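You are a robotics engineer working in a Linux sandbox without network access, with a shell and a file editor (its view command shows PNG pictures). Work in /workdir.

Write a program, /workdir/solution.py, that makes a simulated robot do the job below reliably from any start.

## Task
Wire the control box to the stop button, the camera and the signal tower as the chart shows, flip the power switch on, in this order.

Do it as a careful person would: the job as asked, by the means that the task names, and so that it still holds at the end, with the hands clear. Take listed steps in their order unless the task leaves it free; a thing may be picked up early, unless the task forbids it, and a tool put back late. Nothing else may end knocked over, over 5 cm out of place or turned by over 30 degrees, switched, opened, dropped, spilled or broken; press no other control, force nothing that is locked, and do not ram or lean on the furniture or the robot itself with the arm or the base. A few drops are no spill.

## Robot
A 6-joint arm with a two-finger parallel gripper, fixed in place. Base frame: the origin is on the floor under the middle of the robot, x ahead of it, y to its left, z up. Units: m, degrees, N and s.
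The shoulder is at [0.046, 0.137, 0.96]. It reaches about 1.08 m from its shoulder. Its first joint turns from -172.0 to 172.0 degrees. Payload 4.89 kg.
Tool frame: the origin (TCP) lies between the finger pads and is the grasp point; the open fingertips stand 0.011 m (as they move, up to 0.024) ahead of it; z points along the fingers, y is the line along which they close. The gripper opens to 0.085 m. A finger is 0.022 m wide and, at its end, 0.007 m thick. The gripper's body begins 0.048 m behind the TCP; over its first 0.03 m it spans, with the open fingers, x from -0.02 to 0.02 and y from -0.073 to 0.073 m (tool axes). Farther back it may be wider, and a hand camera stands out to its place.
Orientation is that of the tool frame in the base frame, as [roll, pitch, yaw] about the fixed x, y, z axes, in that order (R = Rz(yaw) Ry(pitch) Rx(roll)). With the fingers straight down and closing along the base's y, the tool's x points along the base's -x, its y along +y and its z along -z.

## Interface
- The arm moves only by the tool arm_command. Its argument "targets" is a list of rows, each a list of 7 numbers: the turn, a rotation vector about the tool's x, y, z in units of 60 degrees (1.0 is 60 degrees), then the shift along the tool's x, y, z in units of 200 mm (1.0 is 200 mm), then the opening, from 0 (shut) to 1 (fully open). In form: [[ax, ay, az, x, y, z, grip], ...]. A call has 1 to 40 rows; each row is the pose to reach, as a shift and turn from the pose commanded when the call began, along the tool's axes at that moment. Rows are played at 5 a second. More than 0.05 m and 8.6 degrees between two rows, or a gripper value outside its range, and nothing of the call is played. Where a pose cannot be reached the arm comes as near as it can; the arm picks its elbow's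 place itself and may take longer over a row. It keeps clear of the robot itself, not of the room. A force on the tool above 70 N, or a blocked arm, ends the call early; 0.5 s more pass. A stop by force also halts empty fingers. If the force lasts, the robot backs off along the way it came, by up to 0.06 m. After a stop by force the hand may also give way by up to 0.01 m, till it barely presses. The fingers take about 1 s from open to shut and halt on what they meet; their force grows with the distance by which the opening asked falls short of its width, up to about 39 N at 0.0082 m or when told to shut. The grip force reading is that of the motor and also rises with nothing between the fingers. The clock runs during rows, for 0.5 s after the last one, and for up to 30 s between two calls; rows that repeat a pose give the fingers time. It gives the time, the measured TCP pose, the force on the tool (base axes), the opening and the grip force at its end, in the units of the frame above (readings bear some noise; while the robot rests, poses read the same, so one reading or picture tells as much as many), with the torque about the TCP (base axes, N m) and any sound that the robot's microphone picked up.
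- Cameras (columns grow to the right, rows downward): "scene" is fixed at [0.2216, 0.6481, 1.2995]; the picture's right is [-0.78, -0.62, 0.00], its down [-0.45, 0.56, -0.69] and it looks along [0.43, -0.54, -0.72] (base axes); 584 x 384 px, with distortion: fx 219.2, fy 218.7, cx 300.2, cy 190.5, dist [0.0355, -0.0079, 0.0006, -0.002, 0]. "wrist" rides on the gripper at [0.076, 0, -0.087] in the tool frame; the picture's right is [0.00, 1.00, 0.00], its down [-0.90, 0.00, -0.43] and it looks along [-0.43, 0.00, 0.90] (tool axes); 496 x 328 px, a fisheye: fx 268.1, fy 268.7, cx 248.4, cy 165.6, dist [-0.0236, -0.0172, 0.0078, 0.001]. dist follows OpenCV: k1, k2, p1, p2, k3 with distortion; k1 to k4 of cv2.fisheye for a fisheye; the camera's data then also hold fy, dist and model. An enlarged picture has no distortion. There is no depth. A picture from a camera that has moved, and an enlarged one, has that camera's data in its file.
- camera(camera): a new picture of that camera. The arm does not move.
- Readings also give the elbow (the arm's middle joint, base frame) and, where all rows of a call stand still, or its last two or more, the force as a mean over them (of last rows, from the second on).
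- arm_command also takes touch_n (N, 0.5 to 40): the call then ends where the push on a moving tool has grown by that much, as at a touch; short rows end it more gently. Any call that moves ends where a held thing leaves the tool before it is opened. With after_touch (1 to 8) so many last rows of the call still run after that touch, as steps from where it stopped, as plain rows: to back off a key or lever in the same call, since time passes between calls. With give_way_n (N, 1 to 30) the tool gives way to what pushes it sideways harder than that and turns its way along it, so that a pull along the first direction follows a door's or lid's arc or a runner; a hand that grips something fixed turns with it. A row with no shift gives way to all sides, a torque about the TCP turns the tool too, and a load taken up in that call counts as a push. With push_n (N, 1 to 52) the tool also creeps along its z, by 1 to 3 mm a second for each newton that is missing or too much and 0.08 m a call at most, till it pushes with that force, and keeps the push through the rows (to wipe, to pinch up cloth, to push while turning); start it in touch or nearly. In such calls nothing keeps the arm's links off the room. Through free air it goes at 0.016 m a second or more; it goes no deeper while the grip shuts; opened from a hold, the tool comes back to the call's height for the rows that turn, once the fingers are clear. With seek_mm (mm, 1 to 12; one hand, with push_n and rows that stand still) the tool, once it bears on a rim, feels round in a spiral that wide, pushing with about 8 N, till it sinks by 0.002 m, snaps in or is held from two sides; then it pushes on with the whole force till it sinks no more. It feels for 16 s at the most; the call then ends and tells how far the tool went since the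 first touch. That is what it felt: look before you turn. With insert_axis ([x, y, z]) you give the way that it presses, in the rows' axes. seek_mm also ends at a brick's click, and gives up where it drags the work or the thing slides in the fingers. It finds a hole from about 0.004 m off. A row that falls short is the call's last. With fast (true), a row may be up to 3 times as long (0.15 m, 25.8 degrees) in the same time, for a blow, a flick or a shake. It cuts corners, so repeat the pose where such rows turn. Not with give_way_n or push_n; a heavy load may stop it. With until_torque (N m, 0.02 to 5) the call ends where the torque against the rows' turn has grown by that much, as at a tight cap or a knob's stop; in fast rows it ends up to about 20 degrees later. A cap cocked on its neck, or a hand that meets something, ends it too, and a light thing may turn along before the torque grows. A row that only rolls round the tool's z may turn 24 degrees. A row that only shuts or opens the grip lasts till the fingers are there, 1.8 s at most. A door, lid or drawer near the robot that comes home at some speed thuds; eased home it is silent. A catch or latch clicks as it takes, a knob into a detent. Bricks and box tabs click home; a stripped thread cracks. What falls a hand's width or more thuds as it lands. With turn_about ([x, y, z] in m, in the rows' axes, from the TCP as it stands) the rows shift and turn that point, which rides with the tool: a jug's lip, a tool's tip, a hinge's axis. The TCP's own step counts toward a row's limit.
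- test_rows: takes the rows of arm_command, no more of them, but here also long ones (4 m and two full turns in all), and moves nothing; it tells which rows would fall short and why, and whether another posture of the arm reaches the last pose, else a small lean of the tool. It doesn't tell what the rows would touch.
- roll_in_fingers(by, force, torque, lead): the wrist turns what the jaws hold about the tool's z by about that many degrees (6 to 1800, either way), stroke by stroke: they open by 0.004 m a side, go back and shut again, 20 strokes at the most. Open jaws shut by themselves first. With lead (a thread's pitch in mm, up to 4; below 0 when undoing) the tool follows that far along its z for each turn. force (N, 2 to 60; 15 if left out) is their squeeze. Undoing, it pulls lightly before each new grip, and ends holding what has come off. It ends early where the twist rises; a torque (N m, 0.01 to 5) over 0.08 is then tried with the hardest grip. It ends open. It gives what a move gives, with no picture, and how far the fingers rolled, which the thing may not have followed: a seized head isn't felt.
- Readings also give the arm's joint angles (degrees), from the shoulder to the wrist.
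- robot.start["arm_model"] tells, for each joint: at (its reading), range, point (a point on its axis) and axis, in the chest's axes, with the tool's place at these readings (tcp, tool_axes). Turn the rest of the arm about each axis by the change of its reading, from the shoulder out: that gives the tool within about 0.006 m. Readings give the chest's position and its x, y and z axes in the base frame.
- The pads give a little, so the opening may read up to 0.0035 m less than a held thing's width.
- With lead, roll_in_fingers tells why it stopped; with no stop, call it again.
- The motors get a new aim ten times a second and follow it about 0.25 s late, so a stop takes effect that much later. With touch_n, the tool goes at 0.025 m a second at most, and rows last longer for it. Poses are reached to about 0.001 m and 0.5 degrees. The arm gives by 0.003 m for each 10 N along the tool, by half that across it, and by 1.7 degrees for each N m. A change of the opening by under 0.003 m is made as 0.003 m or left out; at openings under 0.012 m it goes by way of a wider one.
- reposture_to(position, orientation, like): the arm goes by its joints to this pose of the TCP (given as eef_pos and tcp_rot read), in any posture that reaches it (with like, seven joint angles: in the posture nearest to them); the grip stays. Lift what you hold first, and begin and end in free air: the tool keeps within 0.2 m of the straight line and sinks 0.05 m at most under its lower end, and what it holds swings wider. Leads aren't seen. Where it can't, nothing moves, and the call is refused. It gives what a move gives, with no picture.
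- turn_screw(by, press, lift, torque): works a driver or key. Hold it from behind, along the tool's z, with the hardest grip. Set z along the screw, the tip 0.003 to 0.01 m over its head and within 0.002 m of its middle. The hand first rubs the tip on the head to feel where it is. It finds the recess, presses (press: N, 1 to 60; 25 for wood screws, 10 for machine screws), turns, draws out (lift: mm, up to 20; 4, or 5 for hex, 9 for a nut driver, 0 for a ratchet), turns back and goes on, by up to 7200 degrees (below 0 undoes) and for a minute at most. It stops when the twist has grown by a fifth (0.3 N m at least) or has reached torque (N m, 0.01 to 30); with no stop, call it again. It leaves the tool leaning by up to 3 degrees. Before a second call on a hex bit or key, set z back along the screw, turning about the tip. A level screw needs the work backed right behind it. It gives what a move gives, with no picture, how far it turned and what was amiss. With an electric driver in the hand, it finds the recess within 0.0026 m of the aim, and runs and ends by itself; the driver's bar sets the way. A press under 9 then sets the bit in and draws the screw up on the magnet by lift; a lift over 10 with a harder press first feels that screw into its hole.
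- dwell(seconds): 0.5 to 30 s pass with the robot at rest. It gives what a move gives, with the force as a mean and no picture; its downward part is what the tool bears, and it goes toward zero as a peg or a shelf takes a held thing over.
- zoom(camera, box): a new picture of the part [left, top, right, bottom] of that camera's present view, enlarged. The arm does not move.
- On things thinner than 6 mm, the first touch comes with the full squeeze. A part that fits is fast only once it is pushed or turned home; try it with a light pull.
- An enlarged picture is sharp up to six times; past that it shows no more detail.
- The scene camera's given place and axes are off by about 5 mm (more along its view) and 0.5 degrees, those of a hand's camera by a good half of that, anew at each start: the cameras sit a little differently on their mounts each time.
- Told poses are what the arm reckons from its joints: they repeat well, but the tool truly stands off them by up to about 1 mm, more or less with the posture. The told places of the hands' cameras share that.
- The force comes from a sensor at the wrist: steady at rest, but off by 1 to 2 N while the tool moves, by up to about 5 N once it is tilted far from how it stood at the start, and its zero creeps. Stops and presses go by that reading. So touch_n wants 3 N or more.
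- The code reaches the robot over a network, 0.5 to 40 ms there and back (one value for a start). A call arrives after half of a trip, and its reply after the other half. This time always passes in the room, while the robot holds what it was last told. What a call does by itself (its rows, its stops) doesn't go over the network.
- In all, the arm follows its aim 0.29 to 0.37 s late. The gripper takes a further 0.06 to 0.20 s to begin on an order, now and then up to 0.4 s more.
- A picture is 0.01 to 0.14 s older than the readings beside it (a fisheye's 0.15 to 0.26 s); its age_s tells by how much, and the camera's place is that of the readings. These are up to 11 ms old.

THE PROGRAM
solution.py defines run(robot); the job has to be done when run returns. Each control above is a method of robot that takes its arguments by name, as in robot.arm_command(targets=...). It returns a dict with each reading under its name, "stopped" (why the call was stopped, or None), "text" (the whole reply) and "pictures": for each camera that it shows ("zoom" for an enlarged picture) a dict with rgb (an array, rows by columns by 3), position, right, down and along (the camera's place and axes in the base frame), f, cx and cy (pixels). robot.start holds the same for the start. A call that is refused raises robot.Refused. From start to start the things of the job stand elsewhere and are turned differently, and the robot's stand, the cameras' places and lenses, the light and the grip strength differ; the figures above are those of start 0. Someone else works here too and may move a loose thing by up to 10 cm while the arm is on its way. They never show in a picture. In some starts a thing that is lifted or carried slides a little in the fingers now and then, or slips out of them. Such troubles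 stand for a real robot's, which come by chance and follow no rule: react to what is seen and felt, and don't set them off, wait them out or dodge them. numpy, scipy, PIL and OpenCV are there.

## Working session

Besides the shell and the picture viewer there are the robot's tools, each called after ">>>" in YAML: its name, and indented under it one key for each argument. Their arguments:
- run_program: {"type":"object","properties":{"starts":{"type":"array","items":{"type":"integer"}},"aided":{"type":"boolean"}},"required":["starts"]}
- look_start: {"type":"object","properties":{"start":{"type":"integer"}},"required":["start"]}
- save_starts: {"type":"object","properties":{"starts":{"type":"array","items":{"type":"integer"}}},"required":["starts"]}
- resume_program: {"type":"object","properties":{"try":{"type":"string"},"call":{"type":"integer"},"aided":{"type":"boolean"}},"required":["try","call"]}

Start 0 reads:
clock: 0.0
eef_pos: [0.6143, 0.1916, 1.0859]
tcp_rot: [180.0, 0.1, 179.9]
wrist_force: [0.0, 0.0, 0.0]
torque: [0.0, 0.0, 0.0]
gripper_width: 0.085
grip_force: 0.0
joint angles: [5.9, 11.1, 0.0, 86.1, 97.3, 90.0, 5.9]
elbow: [0.1411, 0.0151, 1.377]
chest position: [0.0, -0.0001, 0.9598]
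chest axes: [[1.0, -0.0004, 0.0], [0.0004, 1.0, 0.0], [0.0, 0.0, 1.0]]
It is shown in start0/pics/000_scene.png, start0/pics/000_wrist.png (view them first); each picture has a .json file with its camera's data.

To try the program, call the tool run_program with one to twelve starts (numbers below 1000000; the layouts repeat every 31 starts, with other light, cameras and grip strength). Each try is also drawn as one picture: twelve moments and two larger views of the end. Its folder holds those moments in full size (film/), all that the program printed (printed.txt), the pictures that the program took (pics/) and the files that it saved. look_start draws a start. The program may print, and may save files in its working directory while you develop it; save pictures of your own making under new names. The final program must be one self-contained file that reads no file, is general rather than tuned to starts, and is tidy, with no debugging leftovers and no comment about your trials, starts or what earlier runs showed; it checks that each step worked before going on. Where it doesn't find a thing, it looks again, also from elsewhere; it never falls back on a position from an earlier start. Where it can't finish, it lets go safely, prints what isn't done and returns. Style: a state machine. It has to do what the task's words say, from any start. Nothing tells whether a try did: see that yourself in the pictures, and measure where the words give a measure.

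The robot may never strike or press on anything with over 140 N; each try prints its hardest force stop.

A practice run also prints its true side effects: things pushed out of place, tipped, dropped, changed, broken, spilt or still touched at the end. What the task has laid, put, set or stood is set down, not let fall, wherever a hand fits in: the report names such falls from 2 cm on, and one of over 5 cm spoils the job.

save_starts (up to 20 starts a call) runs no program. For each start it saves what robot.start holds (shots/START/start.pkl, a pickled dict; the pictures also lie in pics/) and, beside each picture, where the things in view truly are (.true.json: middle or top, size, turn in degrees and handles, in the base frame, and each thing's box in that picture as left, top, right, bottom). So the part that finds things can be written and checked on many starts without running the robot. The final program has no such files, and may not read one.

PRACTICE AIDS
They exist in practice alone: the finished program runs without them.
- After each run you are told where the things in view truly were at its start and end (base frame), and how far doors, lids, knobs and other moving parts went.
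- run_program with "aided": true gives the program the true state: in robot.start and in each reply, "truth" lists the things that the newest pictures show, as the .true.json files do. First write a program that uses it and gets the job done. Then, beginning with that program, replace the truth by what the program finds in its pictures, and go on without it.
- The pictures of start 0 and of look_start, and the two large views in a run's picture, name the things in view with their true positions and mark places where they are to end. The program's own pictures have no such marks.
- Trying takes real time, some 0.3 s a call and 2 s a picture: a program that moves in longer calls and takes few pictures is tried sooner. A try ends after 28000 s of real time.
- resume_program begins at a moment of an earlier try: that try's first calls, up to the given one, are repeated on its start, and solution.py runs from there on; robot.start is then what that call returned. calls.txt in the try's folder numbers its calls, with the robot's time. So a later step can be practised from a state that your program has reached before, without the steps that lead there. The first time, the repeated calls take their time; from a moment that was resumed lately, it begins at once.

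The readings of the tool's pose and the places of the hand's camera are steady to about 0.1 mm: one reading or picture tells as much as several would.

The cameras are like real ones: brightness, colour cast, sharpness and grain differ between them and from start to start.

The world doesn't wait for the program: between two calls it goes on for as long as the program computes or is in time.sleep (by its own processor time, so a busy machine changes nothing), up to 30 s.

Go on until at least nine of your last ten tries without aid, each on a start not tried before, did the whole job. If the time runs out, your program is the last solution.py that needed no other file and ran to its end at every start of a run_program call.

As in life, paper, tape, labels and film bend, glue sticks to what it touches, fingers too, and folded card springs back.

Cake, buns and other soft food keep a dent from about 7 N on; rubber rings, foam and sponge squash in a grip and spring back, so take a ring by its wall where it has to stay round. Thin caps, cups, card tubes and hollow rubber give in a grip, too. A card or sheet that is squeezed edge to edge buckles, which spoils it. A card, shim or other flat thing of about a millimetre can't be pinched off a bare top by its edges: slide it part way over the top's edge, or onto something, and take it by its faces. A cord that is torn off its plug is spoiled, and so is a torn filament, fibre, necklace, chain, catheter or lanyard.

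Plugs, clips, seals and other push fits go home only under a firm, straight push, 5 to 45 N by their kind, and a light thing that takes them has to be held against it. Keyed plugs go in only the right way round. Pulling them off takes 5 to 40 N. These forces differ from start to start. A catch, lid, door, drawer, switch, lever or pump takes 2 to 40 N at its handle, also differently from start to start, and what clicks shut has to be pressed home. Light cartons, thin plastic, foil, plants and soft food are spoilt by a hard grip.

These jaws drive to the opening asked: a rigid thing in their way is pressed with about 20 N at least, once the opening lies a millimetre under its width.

```bash
cd /workdir; ls -laR . | head -50; cat start0/pics/*.json; nproc; free -g; python3 -c "import numpy, scipy, cv2, PIL; print(numpy.__version__, scipy.__version__, cv2.__version__, PIL.__version__)"; python3 --version
```

```text
.:
total 16
drwxr-xr-x  4 agent agent 4096 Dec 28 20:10 .
drwxr-xr-x 22 root  root  4096 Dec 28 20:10 ..
drwxr-xr-x  2 agent agent 4096 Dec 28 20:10 pics
drwxr-xr-x  3 agent agent 4096 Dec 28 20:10 start0

./pics:
total 8
drwxr-xr-x 2 agent agent 4096 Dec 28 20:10 .
drwxr-xr-x 4 agent agent 4096 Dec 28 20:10 ..

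./start0:
total 12
drwxr-xr-x 3 agent agent 4096 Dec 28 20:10 .
drwxr-xr-x 4 agent agent 4096 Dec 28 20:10 ..
drwxr-xr-x 2 agent agent 4096 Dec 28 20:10 pics

./start0/pics:
total 612
drwxr-xr-x 2 agent agent   4096 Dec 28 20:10 .
drwxr-xr-x 3 agent agent   4096 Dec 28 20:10 ..
-rw-r--r-- 1 agent agent    277 Jan  1  1970 000_scene.json
-rw-r--r-- 1 agent agent 390588 Jan  1  1970 000_scene.png
-rw-r--r-- 1 agent agent    270 Jan  1  1970 000_wrist.json
-rw-r--r-- 1 agent agent 213200 Jan  1  1970 000_wrist.png
{"position": [0.2216, 0.6481, 1.2995], "right": [-0.7821, -0.6231, 0.0], "down": [-0.4489, 0.5634, -0.6936], "along": [0.4322, -0.5425, -0.7203], "f": 219.2, "cx": 300.2, "cy": 190.5, "fy": 218.7, "dist": [0.0355, -0.0079, 0.0006, -0.002, 0], "model": "radial", "age_s": 0.032}{"position": [0.5385, 0.1919, 1.1735], "right": [0.0007, 1.0, -0.0007], "down": [0.902, -0.0002, 0.4317], "along": [0.4317, -0.001, -0.902], "f": 268.1, "cx": 248.4, "cy": 165.6, "fy": 268.7, "dist": [-0.0236, -0.0172, 0.0078, 0.001], "model": "fisheye", "age_s": 0.231}2
               total        used        free      shared  buff/cache   available
Mem:               3           0           3           0           0           3
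Swap:              0           0           0
2.3.5 1.16.1 4.12.0 12.3.0
Python 3.13.15
```

View /workdir/start0/pics/000_scene.png

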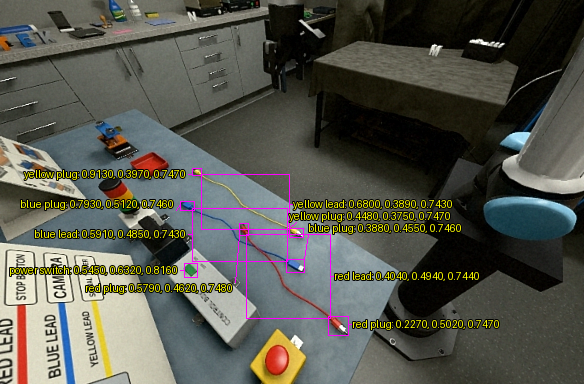

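View /workdir/start0/pics/000_wrist.png

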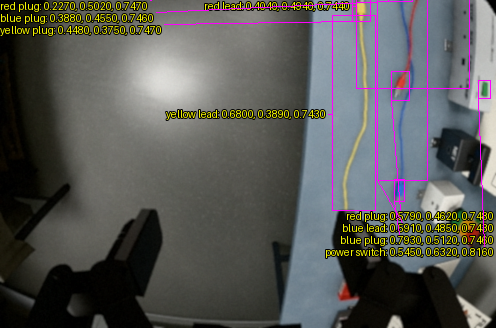

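>>> save_starts:
  starts: [0,1,2,3,4,5,6,7,8,9,10,11,12,13,14,15,16,17,18,19]

```text
shots/0: start.pkl, pics/000_scene.true.json, pics/000_wrist.true.json
shots/1: start.pkl, pics/000_scene.true.json, pics/000_wrist.true.json
shots/2: start.pkl, pics/000_scene.true.json, pics/000_wrist.true.json
shots/3: start.pkl, pics/000_scene.true.json, pics/000_wrist.true.json
shots/4: start.pkl, pics/000_scene.true.json, pics/000_wrist.true.json
shots/5: start.pkl, pics/000_scene.true.json, pics/000_wrist.true.json
shots/6: start.pkl, pics/000_scene.true.json, pics/000_wrist.true.json
shots/7: start.pkl, pics/000_scene.true.json, pics/000_wrist.true.json
shots/8: start.pkl, pics/000_scene.true.json, pics/000_wrist.true.json
shots/9: start.pkl, pics/000_scene.true.json, pics/000_wrist.true.json
shots/10: start.pkl, pics/000_scene.true.json, pics/000_wrist.true.json
shots/11: start.pkl, pics/000_scene.true.json, pics/000_wrist.true.json
shots/12: start.pkl, pics/000_scene.true.json, pics/000_wrist.true.json
shots/13: start.pkl, pics/000_scene.true.json, pics/000_wrist.true.json
shots/14: start.pkl, pics/000_scene.true.json, pics/000_wrist.true.json
shots/15: start.pkl, pics/000_scene.true.json, pics/000_wrist.true.json
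shots/16: start.pkl, pics/000_scene.true.json, pics/000_wrist.true.json
shots/17: start.pkl, pics/000_scene.true.json, pics/000_wrist.true.json
shots/18: start.pkl, pics/000_scene.true.json, pics/000_wrist.true.json
shots/19: start.pkl, pics/000_scene.true.json, pics/000_wrist.true.json
```

>>> look_start:
  start: 1

```text
clock: 0.0
eef_pos: [0.5083, 0.2847, 1.0709]
tcp_rot: [180.0, 0.0, 180.0]
wrist_force: [0.0, 0.0, 0.0]
torque: [0.0, 0.0, 0.0]
gripper_width: 0.0852
grip_force: 0.0
joint angles: [17.8, 3.8, 0.0, 96.7, 100.5, 90.0, 17.8]
elbow: [0.0851, 0.0151, 1.3839]
chest position: [-0.0, -0.0001, 0.9601]
chest axes: [[1.0, 0.0, 0.0], [0.0, 1.0, 0.0], [0.0, 0.0, 1.0]]
pictures: runs/002_start1/pics/000_scene.png, runs/002_start1/pics/000_wrist.png
```

>>> save_starts:
  starts: [20,21,22,23,24,25,26,27,28,29,30]

```text
shots/20: start.pkl, pics/000_scene.true.json, pics/000_wrist.true.json
shots/21: start.pkl, pics/000_scene.true.json, pics/000_wrist.true.json
shots/22: start.pkl, pics/000_scene.true.json, pics/000_wrist.true.json
shots/23: start.pkl, pics/000_scene.true.json, pics/000_wrist.true.json
shots/24: start.pkl, pics/000_scene.true.json, pics/000_wrist.true.json
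shots/25: start.pkl, pics/000_scene.true.json, pics/000_wrist.true.json
shots/26: start.pkl, pics/000_scene.true.json, pics/000_wrist.true.json
shots/27: start.pkl, pics/000_scene.true.json, pics/000_wrist.true.json
shots/28: start.pkl, pics/000_scene.true.json, pics/000_wrist.true.json
shots/29: start.pkl, pics/000_scene.true.json, pics/000_wrist.true.json
shots/30: start.pkl, pics/000_scene.true.json, pics/000_wrist.true.json
```

```bash
cd /workdir; ls shots/0 shots/0/pics; cat shots/0/pics/000_scene.true.json; echo; cat shots/0/pics/000_wrist.true.json; echo; python3 -c "
import pickle
d=pickle.load(open('shots/0/start.pkl','rb'))
for k,v in d.items():
    if k=='pictures':
        for c,p in v.items():
            print(c,{a:(b if a!='rgb' else b.shape) for a,b in p.items()})
    else: print(k,repr(v))
"
```

```text
shots/0:
pics
start.pkl

shots/0/pics:
000_scene.json
000_scene.png
000_scene.true.json
000_wrist.json
000_wrist.png
000_wrist.true.json
{"time_s": 0.0, "things": [{"name": "red lead", "centre": [0.404, 0.494, 0.744], "corners": [[0.558, 0.469, 0.749], [0.558, 0.469, 0.749], [0.249, 0.5, 0.747], [0.249, 0.5, 0.747]], "top_z": 0.749, "box": [246, 234, 330, 318]}, {"name": "red plug", "centre": [0.227, 0.502, 0.747], "size": [0.016, 0.016, 0.05], "yaw": 86.0, "tilt": 90, "foot_top_z": [0.737, 0.758], "box": [328, 316, 348, 335]}, {"name": "red plug", "centre": [0.579, 0.462, 0.748], "size": [0.016, 0.016, 0.05], "yaw": -108.0, "tilt": 88, "foot_top_z": [0.737, 0.76], "box": [239, 223, 248, 235]}, {"name": "blue lead", "centre": [0.591, 0.485, 0.743], "corners": [[0.413, 0.459, 0.746], [0.769, 0.509, 0.746], [0.769, 0.509, 0.746], [0.413, 0.459, 0.746]], "top_z": 0.746, "box": [192, 208, 287, 261]}, {"name": "blue plug", "centre": [0.388, 0.455, 0.746], "size":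 [0.016, 0.013, 0.053], "yaw": 98.0, "tilt": 90, "foot_top_z": [0.74, 0.753], "box": [286, 259, 304, 272]}, {"name": "blue plug", "centre": [0.793, 0.512, 0.746], "size": [0.016, 0.013, 0.053], "yaw": -82.0, "tilt": 90, "foot_top_z": [0.74, 0.753], "box": [180, 201, 194, 210]}, {"name": "yellow lead", "centre": [0.68, 0.389, 0.743], "corners": [[0.47, 0.376, 0.747], [0.89, 0.396, 0.747], [0.89, 0.396, 0.747], [0.47, 0.376, 0.747]], "top_z": 0.747, "box": [201, 174, 289, 229]}, {"name": "yellow plug", "centre": [0.448, 0.375, 0.747], "size": [0.016, 0.016, 0.05], "yaw": 93.0, "tilt": 90, "foot_top_z": [0.737, 0.758], "box": [289, 228, 303, 237]}, {"name": "yellow plug", "centre": [0.913, 0.397, 0.747], "size": [0.016, 0.016, 0.05], "yaw": -87.0, "tilt": 90, "foot_top_z": [0.737, 0.758], "box": [192, 168, 201, 175]}, {"name": "power switch", "centre": [0.545, 0.632, 0.816], "handles": [[0.553, 0.632, 0.822]], "moves": "turns", "axis": [0.0, 1.0, 0.0], "pivot": [0.545, 0.632, 0.816], "now": -10.0, "shut_open": [-10.0, 10.0], "box": [184, 263, 197, 277]}]}
{"time_s": 0.0, "things": [{"name": "red lead", "centre": [0.404, 0.494, 0.744], "corners": [[0.558, 0.469, 0.749], [0.558, 0.469, 0.749], [0.249, 0.5, 0.747], [0.249, 0.5, 0.747]], "top_z": 0.749, "box": [356, -88, 469, 88]}, {"name": "red plug", "centre": [0.227, 0.502, 0.747], "size": [0.016, 0.016, 0.05], "yaw": 86.0, "tilt": 90, "foot_top_z": [0.737, 0.758], "box": [398, -93, 429, -62]}, {"name": "red plug", "centre": [0.579, 0.462, 0.748], "size": [0.016, 0.016, 0.05], "yaw": -108.0, "tilt": 88, "foot_top_z": [0.737, 0.76], "box": [391, 71, 409, 100]}, {"name": "blue lead", "centre": [0.591, 0.485, 0.743], "corners": [[0.413, 0.459, 0.746], [0.769, 0.509, 0.746], [0.769, 0.509, 0.746], [0.413, 0.459, 0.746]], "top_z":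 0.746, "box": [377, -8, 427, 180]}, {"name": "blue plug", "centre": [0.388, 0.455, 0.746], "size": [0.016, 0.013, 0.053], "yaw": 98.0, "tilt": 90, "foot_top_z": [0.74, 0.753], "box": [388, -32, 412, 1]}, {"name": "blue plug", "centre": [0.793, 0.512, 0.746], "size": [0.016, 0.013, 0.053], "yaw": -82.0, "tilt": 90, "foot_top_z": [0.74, 0.753], "box": [394, 179, 404, 201]}, {"name": "yellow lead", "centre": [0.68, 0.389, 0.743], "corners": [[0.47, 0.376, 0.747], [0.89, 0.396, 0.747], [0.89, 0.396, 0.747], [0.47, 0.376, 0.747]], "top_z": 0.747, "box": [332, 15, 375, 210]}, {"name": "yellow plug", "centre": [0.448, 0.375, 0.747], "size": [0.016, 0.016, 0.05], "yaw": 93.0, "tilt": 90, "foot_top_z": [0.737, 0.758], "box": [352, -9, 370, 21]}, {"name": "yellow plug", "centre": [0.913, 0.397, 0.747], "size": [0.016, 0.016, 0.05], "yaw": -87.0, "tilt": 90, "foot_top_z": [0.737, 0.758]}, {"name": "power switch", "centre": [0.545, 0.632, 0.816], "handles": [[0.553, 0.632, 0.822]], "moves": "turns", "axis": [0.0, 1.0, 0.0], "pivot": [0.545, 0.632, 0.816], "now": -10.0, "shut_open": [-10.0, 10.0], "box": [478, 80, 490, 98]}]}
stopped None
text 'clock: 0.0\neef_pos: [0.6143, 0.1916, 1.0859]\ntcp_rot: [180.0, 0.1, 179.9]\nwrist_force: [0.0, 0.0, 0.0]\ntorque: [0.0, 0.0, 0.0]\ngripper_width: 0.085\ngrip_force: 0.0\njoint angles: [5.9, 11.1, 0.0, 86.1, 97.3, 90.0, 5.9]\nelbow: [0.1411, 0.0151, 1.377]\nchest position: [0.0, -0.0001, 0.9598]\nchest axes: [[1.0, -0.0004, 0.0], [0.0004, 1.0, 0.0], [0.0, 0.0, 1.0]]'
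clock 0.0
eef_pos [0.6143, 0.1916, 1.0859]
tcp_rot [180.0, 0.1, 179.9]
wrist_force [0.0, 0.0, 0.0]
torque [0.0, 0.0, 0.0]
gripper_width 0.085
grip_force 0.0
joint angles [5.9, 11.1, 0.0, 86.1, 97.3, 90.0, 5.9]
elbow [0.1411, 0.0151, 1.377]
chest position [0.0, -0.0001, 0.9598]
chest axes [[1.0, -0.0004, 0.0], [0.0004, 1.0, 0.0], [0.0, 0.0, 1.0]]
scene {'position': array([0.2216, 0.6481, 1.2995]), 'right': array([-0.7821, -0.6231,  0.    ]), 'down': array([-0.4489,  0.5634, -0.6936]), 'along': array([ 0.4322, -0.5425, -0.7203]), 'f': 219.2, 'cx': 300.2, 'cy': 190.5, 'fy': 218.7, 'dist': array([ 0.0355, -0.0079,  0.0006, -0.002 ,  0.    ]), 'model': 'radial', 'age_s': 0.032, 'rgb': (384, 584, 3)}
wrist {'position': array([0.5385, 0.1919, 1.1735]), 'right': array([ 7.e-04,  1.e+00, -7.e-04]), 'down': array([ 9.020e-01, -2.000e-04,  4.317e-01]), 'along': array([ 0.4317, -0.001 , -0.902 ]), 'f': 268.1, 'cx': 248.4, 'cy': 165.6, 'fy': 268.7, 'dist': array([-0.0236, -0.0172,  0.0078,  0.001 ]), 'model': 'fisheye', 'age_s': 0.231, 'rgb': (328, 496, 3)}
arm_model {'at': [5.88, 11.09, 0.0, 86.12, 97.27, 89.98, 5.94], 'range': [[-170.0, 170.0], [-95.0, 112.0], [0.0, 0.0], [2.0, 164.0], [-66.0, 273.0], [-170.0, 170.0], [-175.0, 175.0]], 'point': [[0.06, 0.0, 0.0], [0.0459, 0.1373, 0.0], [0.0459, 0.1373, 0.0], [0.1406, 0.0153, 0.4171], [0.5275, 0.0552, 0.3679], [0.5145, 0.1815, 0.3679], [0.614, 0.1918, 0.268]], 'axis': [[0.0, 0.0, 1.0], [-0.1025, 0.9947, 0.0], [0.0, 0.0, 0.0], [-0.1025, 0.9947, 0.0], [0.1025, -0.9947, 0.0], [-0.9947, -0.1025, -0.0011], [0.001, 0.0005, -1.0]], 'slides': [False, False, False, False, False, False, False], 'tcp': [0.6142, 0.1919, 0.1259], 'tool_axes': [[-1.0, 0.001, -0.001], [0.001, 1.0, 0.0005], [0.001, 0.0005, -1.0]]}
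```

View /workdir/runs/002_start1/pics/000_scene.png

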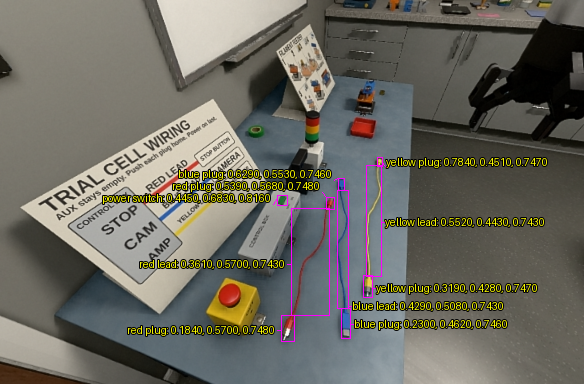

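```bash
cd /workdir; mkdir -p tmp; cat > tmp/sheet.py <<'E'
import sys,cv2,numpy as np
def sheet(files,out,cols=3,scale=1.0,labels=None):
    ims=[]
    for i,f in enumerate(files):
        im=cv2.imread(f) if isinstance(f,str) else f
        im=cv2.resize(im,None,fx=scale,fy=scale,interpolation=cv2.INTER_AREA if scale<1 else cv2.INTER_CUBIC)
        if labels: cv2.putText(im,str(labels[i]),(4,18),0,0.6,(0,255,255),2)
        ims.append(im)
    h=max(i.shape[0] for i in ims);w=max(i.shape[1] for i in ims)
    rows=(len(ims)+cols-1)//cols
    S=np.zeros((rows*h,cols*w,3),np.uint8)
    for i,im in enumerate(ims):
        r,c=divmod(i,cols);S[r*h:r*h+im.shape[0],c*w:c*w+im.shape[1]]=im
    cv2.imwrite(out,S)
E
python3 -c "
import sys;sys.path.insert(0,'tmp')
from sheet import sheet
for k in range(3):
    r=list(range(k*12,min(31,k*12+12)))
    sheet([f'shots/{i}/pics/000_scene.png' for i in r],f'tmp/s{k}.png',3,1.0,r)
"
python3 - <<'E'
import json,pickle
for i in range(31):
    d=pickle.load(open(f'/workdir/shots/{i}/start.pkl','rb'))
    t={}
    for c in('scene','wrist'):
        for th in json.load(open(f'/workdir/shots/{i}/pics/000_{c}.true.json'))['things']:
            t[(th['name'],tuple(th['centre']))]=th
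    print(i,d['eef_pos'],d['tcp_rot'],d['chest position'],'cam',d['pictures']['scene']['position'],d['pictures']['scene']['f'],d['pictures']['scene']['rgb'].shape,d['pictures']['wrist']['f'],d['pictures']['wrist']['rgb'].shape)
    print('    ',' '.join(f"{n.split()[0][0]}{n.split()[1][0]}:{c[0]:.3f},{c[1]:.3f},{c[2]:.3f}"+(f"/{th['yaw']:.0f}" if 'yaw' in th else '')+(f" ax{th['axis']}" if 'axis' in th else '') for (n,c),th in t.items() if 'lead' not in n))
E
```

```text
0 [0.6143, 0.1916, 1.0859] [180.0, 0.1, 179.9] [0.0, -0.0001, 0.9598] cam [0.2216 0.6481 1.2995] 219.2 (384, 584, 3) 268.1 (328, 496, 3)
     rp:0.227,0.502,0.747/86 rp:0.579,0.462,0.748/-108 bp:0.388,0.455,0.746/98 bp:0.793,0.512,0.746/-82 yp:0.448,0.375,0.747/93 yp:0.913,0.397,0.747/-87 ps:0.545,0.632,0.816 ax[0.0, 1.0, 0.0]
1 [0.5083, 0.2847, 1.0709] [180.0, 0.0, 180.0] [-0.0, -0.0001, 0.9601] cam [0.0523 0.5008 1.2995] 246.7 (384, 584, 3) 268.1 (328, 496, 3)
     rp:0.184,0.570,0.748/90 rp:0.539,0.568,0.748/-90 bp:0.230,0.462,0.746/103 bp:0.629,0.553,0.746/-77 yp:0.319,0.428,0.747/93 yp:0.784,0.451,0.747/-87 ps:0.445,0.683,0.816 ax[0.0, 1.0, 0.0]
2 [0.6002, 0.0334, 1.1331] [-180.0, 0.0, 180.0] [0.0001, -0.0001, 0.9599] cam [0.222  0.6485 1.2995] 195.4 (384, 584, 3) 268.1 (328, 496, 3)
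     rp:0.238,0.523,0.748/90 rp:0.594,0.522,0.748/-90 bp:0.309,0.433,0.746/89 bp:0.718,0.425,0.746/-91 yp:0.350,0.375,0.747/104 yp:0.800,0.491,0.747/-76 ps:0.545,0.632,0.816 ax[0.0, 1.0, 0.0]
3 [0.1563, 0.4401, 1.1047] [180.0, 0.0, -180.0] [-0.0001, -0.0002, 0.96] cam [0.3994 0.5004 1.4585] 218.2 (384, 584, 3) 268.1 (328, 496, 3)
     rp:0.256,0.669,0.748/83 rp:0.609,0.627,0.748/-97 bp:0.284,0.572,0.746/81 bp:0.689,0.511,0.746/-99 yp:0.309,0.456,0.747/88 yp:0.774,0.442,0.747/-92 ps:0.445,0.733,0.816 ax[0.0, 1.0, 0.0]
4 [0.0382, 0.495, 1.0965] [-180.0, 0.0, 179.9] [-0.0, 0.0001, 0.9599] cam [ 0.4007 -0.4968  1.3007] 279.0 (384, 584, 3) 268.1 (328, 496, 3)
     rp:0.332,0.534,0.747/88 rp:0.686,0.549,0.747/-83 bp:0.261,0.514,0.746/77 bp:0.663,0.440,0.746/-100 yp:0.480,0.429,0.747/85 yp:0.944,0.389,0.747/-95 ps:0.545,0.632,0.816 ax[0.0, 1.0, 0.0]
5 [0.3782, 0.2928, 1.1208] [180.0, 0.0, -180.0] [-0.0, 0.0, 0.96] cam [ 0.2209 -0.4974  1.4598] 292.7 (384, 584, 3) 268.1 (328, 496, 3)
     rp:0.522,0.297,0.748/52 rp:0.801,0.079,0.748/-132 bp:0.624,0.248,0.749/23 bp:0.818,-0.111,0.746/-153 yp:0.457,0.218,0.747/61 yp:0.866,-0.003,0.747/-117 ps:0.797,0.168,0.816 ax[0.71, 0.71, 0.0]
6 [-0.0895, 0.5188, 1.1079] [179.9, 0.0, -180.0] [-0.0, -0.0, 0.9599] cam [ 0.3997 -0.6465  1.3022] 276.4 (384, 584, 3) 268.1 (328, 496, 3)
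     rp:0.137,0.595,0.748/85 rp:0.491,0.567,0.748/-95 bp:0.196,0.532,0.746/90 bp:0.605,0.534,0.746/-90 yp:0.202,0.442,0.747/93 yp:0.667,0.465,0.747/-87 ps:0.395,0.732,0.816 ax[0.0, 1.0, 0.0]
7 [-0.1051, 0.4455, 1.12] [179.9, -0.1, 179.9] [0.0, 0.0002, 0.9599] cam [ 0.3989 -0.6466  1.302 ] 233.9 (384, 584, 3) 268.1 (328, 496, 3)
     rp:0.021,0.643,0.748/89 rp:0.376,0.637,0.748/-91 bp:0.004,0.589,0.746/86 bp:0.412,0.558,0.746/-94 yp:0.236,0.520,0.747/83 yp:0.697,0.461,0.747/-97
8 [0.1029, 0.4756, 1.1577] [179.9, 0.0, 179.9] [-0.0, -0.0, 0.9601] cam [0.3989 0.5    1.4587] 194.1 (384, 584, 3) 268.1 (328, 496, 3)
     rp:0.172,0.561,0.748/81 rp:0.523,0.507,0.748/-99 bp:0.269,0.488,0.746/88 bp:0.677,0.471,0.746/-92 yp:0.215,0.402,0.747/88 yp:0.681,0.387,0.747/-92 ps:0.445,0.682,0.816 ax[0.0, 1.0, 0.0]
9 [-0.1449, 0.5122, 1.1197] [180.0, 0.0, 180.0] [-0.0, -0.0001, 0.96] cam [ 0.3981 -0.497   1.3022] 205.7 (384, 584, 3) 268.1 (328, 496, 3)
     rp:0.118,0.679,0.747/85 rp:0.475,0.664,0.748/-90 bp:0.274,0.698,0.746/72 bp:0.663,0.569,0.746/-108 yp:0.110,0.574,0.747/97 yp:0.571,0.635,0.748/-83 ps:0.395,0.783,0.816 ax[0.0, 1.0, 0.0]
10 [0.4806, 0.1192, 1.156] [180.0, 0.0, -180.0] [-0.0, -0.0, 0.9602] cam [ 0.2194 -0.6465  1.3017] 283.2 (384, 584, 3) 268.1 (328, 496, 3)
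     rp:0.176,0.687,0.748/86 rp:0.531,0.664,0.748/-94 bp:0.195,0.623,0.746/85 bp:0.602,0.587,0.746/-95 yp:0.280,0.547,0.747/91 yp:0.745,0.556,0.747/-89 ps:0.395,0.783,0.816 ax[0.0, 1.0, 0.0]
11 [0.515, 0.1287, 1.0996] [-180.0, 0.0, 180.0] [0.0001, -0.0, 0.9601] cam [0.4019 0.4977 1.3001] 252.6 (384, 584, 3) 268.1 (328, 496, 3)
     rp:0.552,0.215,0.748/56 rp:0.846,0.015,0.748/-124 bp:0.596,0.100,0.746/39 bp:0.853,-0.218,0.746/-141 yp:0.477,0.106,0.747/44 yp:0.800,-0.229,0.747/-136 ps:0.868,0.097,0.816 ax[0.71, 0.71, 0.0]
12 [0.2968, 0.5076, 1.1461] [-180.0, 0.0, 180.0] [-0.0001, -0.0001, 0.96] cam [ 0.052  -0.4977  1.4604] 280.2 (384, 584, 3) 268.1 (328, 496, 3)
     rp:0.158,0.537,0.748/88 rp:0.513,0.522,0.748/-92 bp:0.307,0.464,0.746/88 bp:0.716,0.452,0.746/-92 yp:0.188,0.337,0.747/98 yp:0.649,0.401,0.747/-82 ps:0.495,0.632,0.816 ax[0.0, 1.0, 0.0]
13 [0.5128, 0.1256, 1.0999] [180.0, 0.0, 180.0] [-0.0001, 0.0, 0.9599] cam [ 0.0518 -0.497   1.3014] 266.7 (384, 584, 3) 268.1 (328, 496, 3)
     rp:0.343,0.480,0.748/93 rp:0.698,0.499,0.748/-87 bp:0.303,0.399,0.746/92 bp:0.711,0.412,0.751/-86 yp:0.471,0.377,0.747/96 yp:0.934,0.426,0.747/-84 ps:0.545,0.632,0.816 ax[0.0, 1.0, 0.0]
14 [0.5419, 0.1407, 1.0959] [-180.0, 0.0, -180.0] [-0.0001, 0.0001, 0.9601] cam [0.2225 0.4999 1.2993] 216.3 (384, 584, 3) 268.1 (328, 496, 3)
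     rp:0.287,0.531,0.748/103 rp:0.633,0.610,0.748/-77 bp:0.395,0.482,0.746/102 bp:0.794,0.571,0.746/-78 yp:0.369,0.437,0.747/96 yp:0.832,0.485,0.747/-84 ps:0.545,0.682,0.816 ax[0.0, 1.0, 0.0]
15 [0.267, 0.3797, 1.1464] [-179.9, 0.0, -180.0] [0.0, -0.0, 0.9601] cam [0.4001 0.4995 1.4585] 226.9 (384, 584, 3) 268.1 (328, 496, 3)
     rp:0.275,0.622,0.748/90 rp:0.631,0.622,0.748/-90 bp:0.349,0.557,0.746/84 bp:0.756,0.511,0.746/-97 yp:0.401,0.512,0.747/107 yp:0.846,0.648,0.747/-73 ps:0.495,0.733,0.816 ax[0.0, 1.0, 0.0]
16 [0.0894, 0.5263, 1.1397] [-180.0, 0.0, 180.0] [-0.0001, 0.0001, 0.9601] cam [ 0.0498 -0.6464  1.3022] 255.3 (384, 584, 3) 268.1 (328, 496, 3)
     rp:0.337,0.542,0.748/87 rp:0.692,0.521,0.748/-93 bp:0.323,0.447,0.746/86 bp:0.731,0.421,0.746/-94 yp:0.339,0.387,0.747/87 yp:0.804,0.367,0.747/-93 ps:0.545,0.632,0.816 ax[0.0, 1.0, 0.0]
17 [0.5435, 0.2468, 1.13] [-179.9, 0.0, -180.0] [0.0001, -0.0001, 0.9601] cam [ 0.3999 -0.6468  1.3004] 248.7 (384, 584, 3) 268.1 (328, 496, 3)
     rp:0.163,0.480,0.748/117 rp:0.503,0.526,0.748/-91 bp:0.233,0.484,0.746/88 bp:0.641,0.490,0.746/-88 yp:0.152,0.408,0.747/89 yp:0.618,0.404,0.747/-91 ps:0.445,0.633,0.816 ax[0.0, 1.0, 0.0]
18 [0.3275, 0.3764, 1.1063] [-180.0, 0.0, 179.9] [-0.0002, -0.0, 0.9598] cam [0.0512 0.6489 1.4589] 227.1 (384, 584, 3) 268.1 (328, 496, 3)
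     rp:0.280,0.489,0.747/97 rp:0.631,0.538,0.748/-83 bp:0.361,0.535,0.746/86 bp:0.768,0.508,0.746/-94 yp:0.273,0.430,0.747/82 yp:0.734,0.364,0.747/-98 ps:0.545,0.632,0.816 ax[0.0, 1.0, 0.0]
19 [0.2516, 0.4728, 1.0885] [-180.0, 0.0, -180.0] [0.0001, 0.0001, 0.9602] cam [ 0.2221 -0.6471  1.3017] 297.8 (384, 584, 3) 268.1 (328, 496, 3)
     rp:0.244,0.459,0.747/95 rp:0.568,0.589,0.748/-55 bp:0.254,0.526,0.746/97 bp:0.657,0.512,0.746/-90 yp:0.271,0.579,0.747/84 yp:0.733,0.532,0.747/-96
20 [-0.0439, 0.5894, 1.0801] [-180.0, 0.0, 180.0] [-0.0001, 0.0001, 0.9601] cam [ 0.052  -0.4976  1.3002] 260.4 (384, 584, 3) 268.1 (328, 496, 3)
     rp:0.342,0.594,0.748/99 bp:0.227,0.535,0.746/99 bp:0.631,0.598,0.746/-81 yp:0.303,0.487,0.747/92 yp:0.768,0.501,0.747/-88
21 [0.3356, 0.3551, 1.1144] [-180.0, 0.0, 180.0] [-0.0001, -0.0, 0.96] cam [0.0521 0.6491 1.2994] 206.3 (384, 584, 3) 268.1 (328, 496, 3)
     rp:0.187,0.650,0.747/89 rp:0.542,0.661,0.747/-86 bp:0.301,0.592,0.746/96 bp:0.705,0.642,0.746/-81 yp:0.079,0.512,0.747/93 yp:0.544,0.533,0.747/-87 ps:0.395,0.783,0.816 ax[0.0, 1.0, 0.0]
22 [0.5958, 0.1212, 1.0816] [180.0, 0.0, 180.0] [0.0001, -0.0, 0.9601] cam [0.2207 0.4985 1.4589] 222.6 (384, 584, 3) 268.1 (328, 496, 3)
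     rp:0.159,0.563,0.748/95 rp:0.513,0.595,0.748/-85 bp:0.289,0.448,0.746/94 bp:0.697,0.479,0.746/-86 yp:0.163,0.494,0.747/102 yp:0.619,0.588,0.747/-78 ps:0.445,0.682,0.816 ax[0.0, 1.0, 0.0]
23 [0.3395, 0.275, 1.1345] [180.0, 0.0, -180.0] [-0.0, -0.0, 0.96] cam [ 0.4006 -0.6465  1.3014] 280.1 (384, 584, 3) 268.1 (328, 496, 3)
     rp:0.236,0.569,0.748/89 rp:0.591,0.563,0.748/-91 bp:0.236,0.496,0.746/85 bp:0.633,0.453,0.746/-81 yp:0.377,0.415,0.747/97 yp:0.835,0.495,0.747/-86 ps:0.445,0.683,0.816 ax[0.0, 1.0, 0.0]
24 [0.3303, 0.2798, 1.1716] [180.0, 0.0, 180.0] [-0.0, 0.0, 0.96] cam [ 0.0512 -0.6471  1.3005] 258.6 (384, 584, 3) 268.1 (328, 496, 3)
     rp:0.733,0.251,0.748/-179 bp:0.744,0.365,0.746/4 bp:0.773,-0.043,0.746/-176 yp:0.678,0.365,0.747/-1 yp:0.671,-0.100,0.747/179 ps:0.832,0.305,0.816 ax[1.0, 0.0, 0.0]
25 [0.5788, -0.0006, 1.1103] [-180.0, 0.0, 179.9] [0.0002, 0.0001, 0.9599] cam [ 0.0528 -0.6493  1.46  ] 220.7 (384, 584, 3) 268.1 (328, 496, 3)
     rp:1.004,-0.018,0.748/-51 rp:0.729,-0.244,0.748/129 bp:0.716,-0.097,0.746/-26 bp:0.536,-0.465,0.746/154 yp:0.676,-0.052,0.747/-35 yp:0.407,-0.432,0.747/145 ps:0.804,-0.302,0.816 ax[0.71, -0.71, 0.0]
26 [0.3844, 0.3408, 1.1558] [179.9, 0.1, 179.9] [0.0002, -0.0, 0.9602] cam [ 0.2211 -0.647   1.4605] 287.7 (384, 584, 3) 268.1 (328, 496, 3)
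     rp:0.302,0.608,0.748/94 rp:0.656,0.632,0.748/-86 bp:0.317,0.528,0.746/93 bp:0.724,0.554,0.747/-83 yp:0.400,0.577,0.747/81 yp:0.858,0.506,0.747/-98 ps:0.495,0.732,0.816 ax[0.0, 1.0, 0.0]
27 [0.0521, 0.5578, 1.1066] [-180.0, 0.0, -180.0] [-0.0, -0.0001, 0.96] cam [ 0.2202 -0.4965  1.4612] 265.1 (384, 584, 3) 268.1 (328, 496, 3)
     rp:0.362,0.560,0.748/115 rp:0.704,0.648,0.747/-82 bp:0.192,0.626,0.746/77 bp:0.590,0.531,0.746/-103 yp:0.231,0.503,0.747/102 yp:0.685,0.602,0.747/-77 ps:0.495,0.733,0.816 ax[0.0, 1.0, 0.0]
28 [-0.025, 0.4727, 1.1061] [179.9, 0.0, -180.0] [-0.0001, 0.0001, 0.96] cam [0.0504 0.6485 1.4589] 229.3 (384, 584, 3) 268.1 (328, 496, 3)
     rp:0.120,0.602,0.748/93 rp:0.475,0.624,0.748/-87 bp:0.284,0.508,0.746/103 bp:0.681,0.601,0.746/-78 yp:0.298,0.585,0.747/83 yp:0.759,0.531,0.747/-95 ps:0.445,0.732,0.816 ax[0.0, 1.0, 0.0]
29 [0.2365, 0.3844, 1.103] [-180.0, -0.1, 179.9] [-0.0, 0.0001, 0.96] cam [ 0.0496 -0.4968  1.4605] 268.9 (384, 584, 3) 268.1 (328, 496, 3)
     rp:0.253,0.595,0.748/96 rp:0.606,0.634,0.748/-84 bp:0.287,0.643,0.746/92 bp:0.696,0.654,0.746/-88 yp:0.400,0.515,0.747/86 yp:0.865,0.484,0.747/-94 ps:0.495,0.733,0.816 ax[0.0, 1.0, 0.0]
30 [0.5817, 0.2512, 1.1002] [-180.0, 0.0, 179.9] [0.0, 0.0001, 0.9601] cam [0.2203 0.6482 1.459 ] 243.5 (384, 584, 3) 268.1 (328, 496, 3)
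     rp:0.185,0.582,0.748/92 rp:0.541,0.593,0.748/-88 bp:0.289,0.487,0.746/93 bp:0.697,0.509,0.746/-87 yp:0.237,0.393,0.747/89 yp:0.702,0.382,0.747/-91 ps:0.395,0.682,0.816 ax[0.0, 1.0, 0.0]
```

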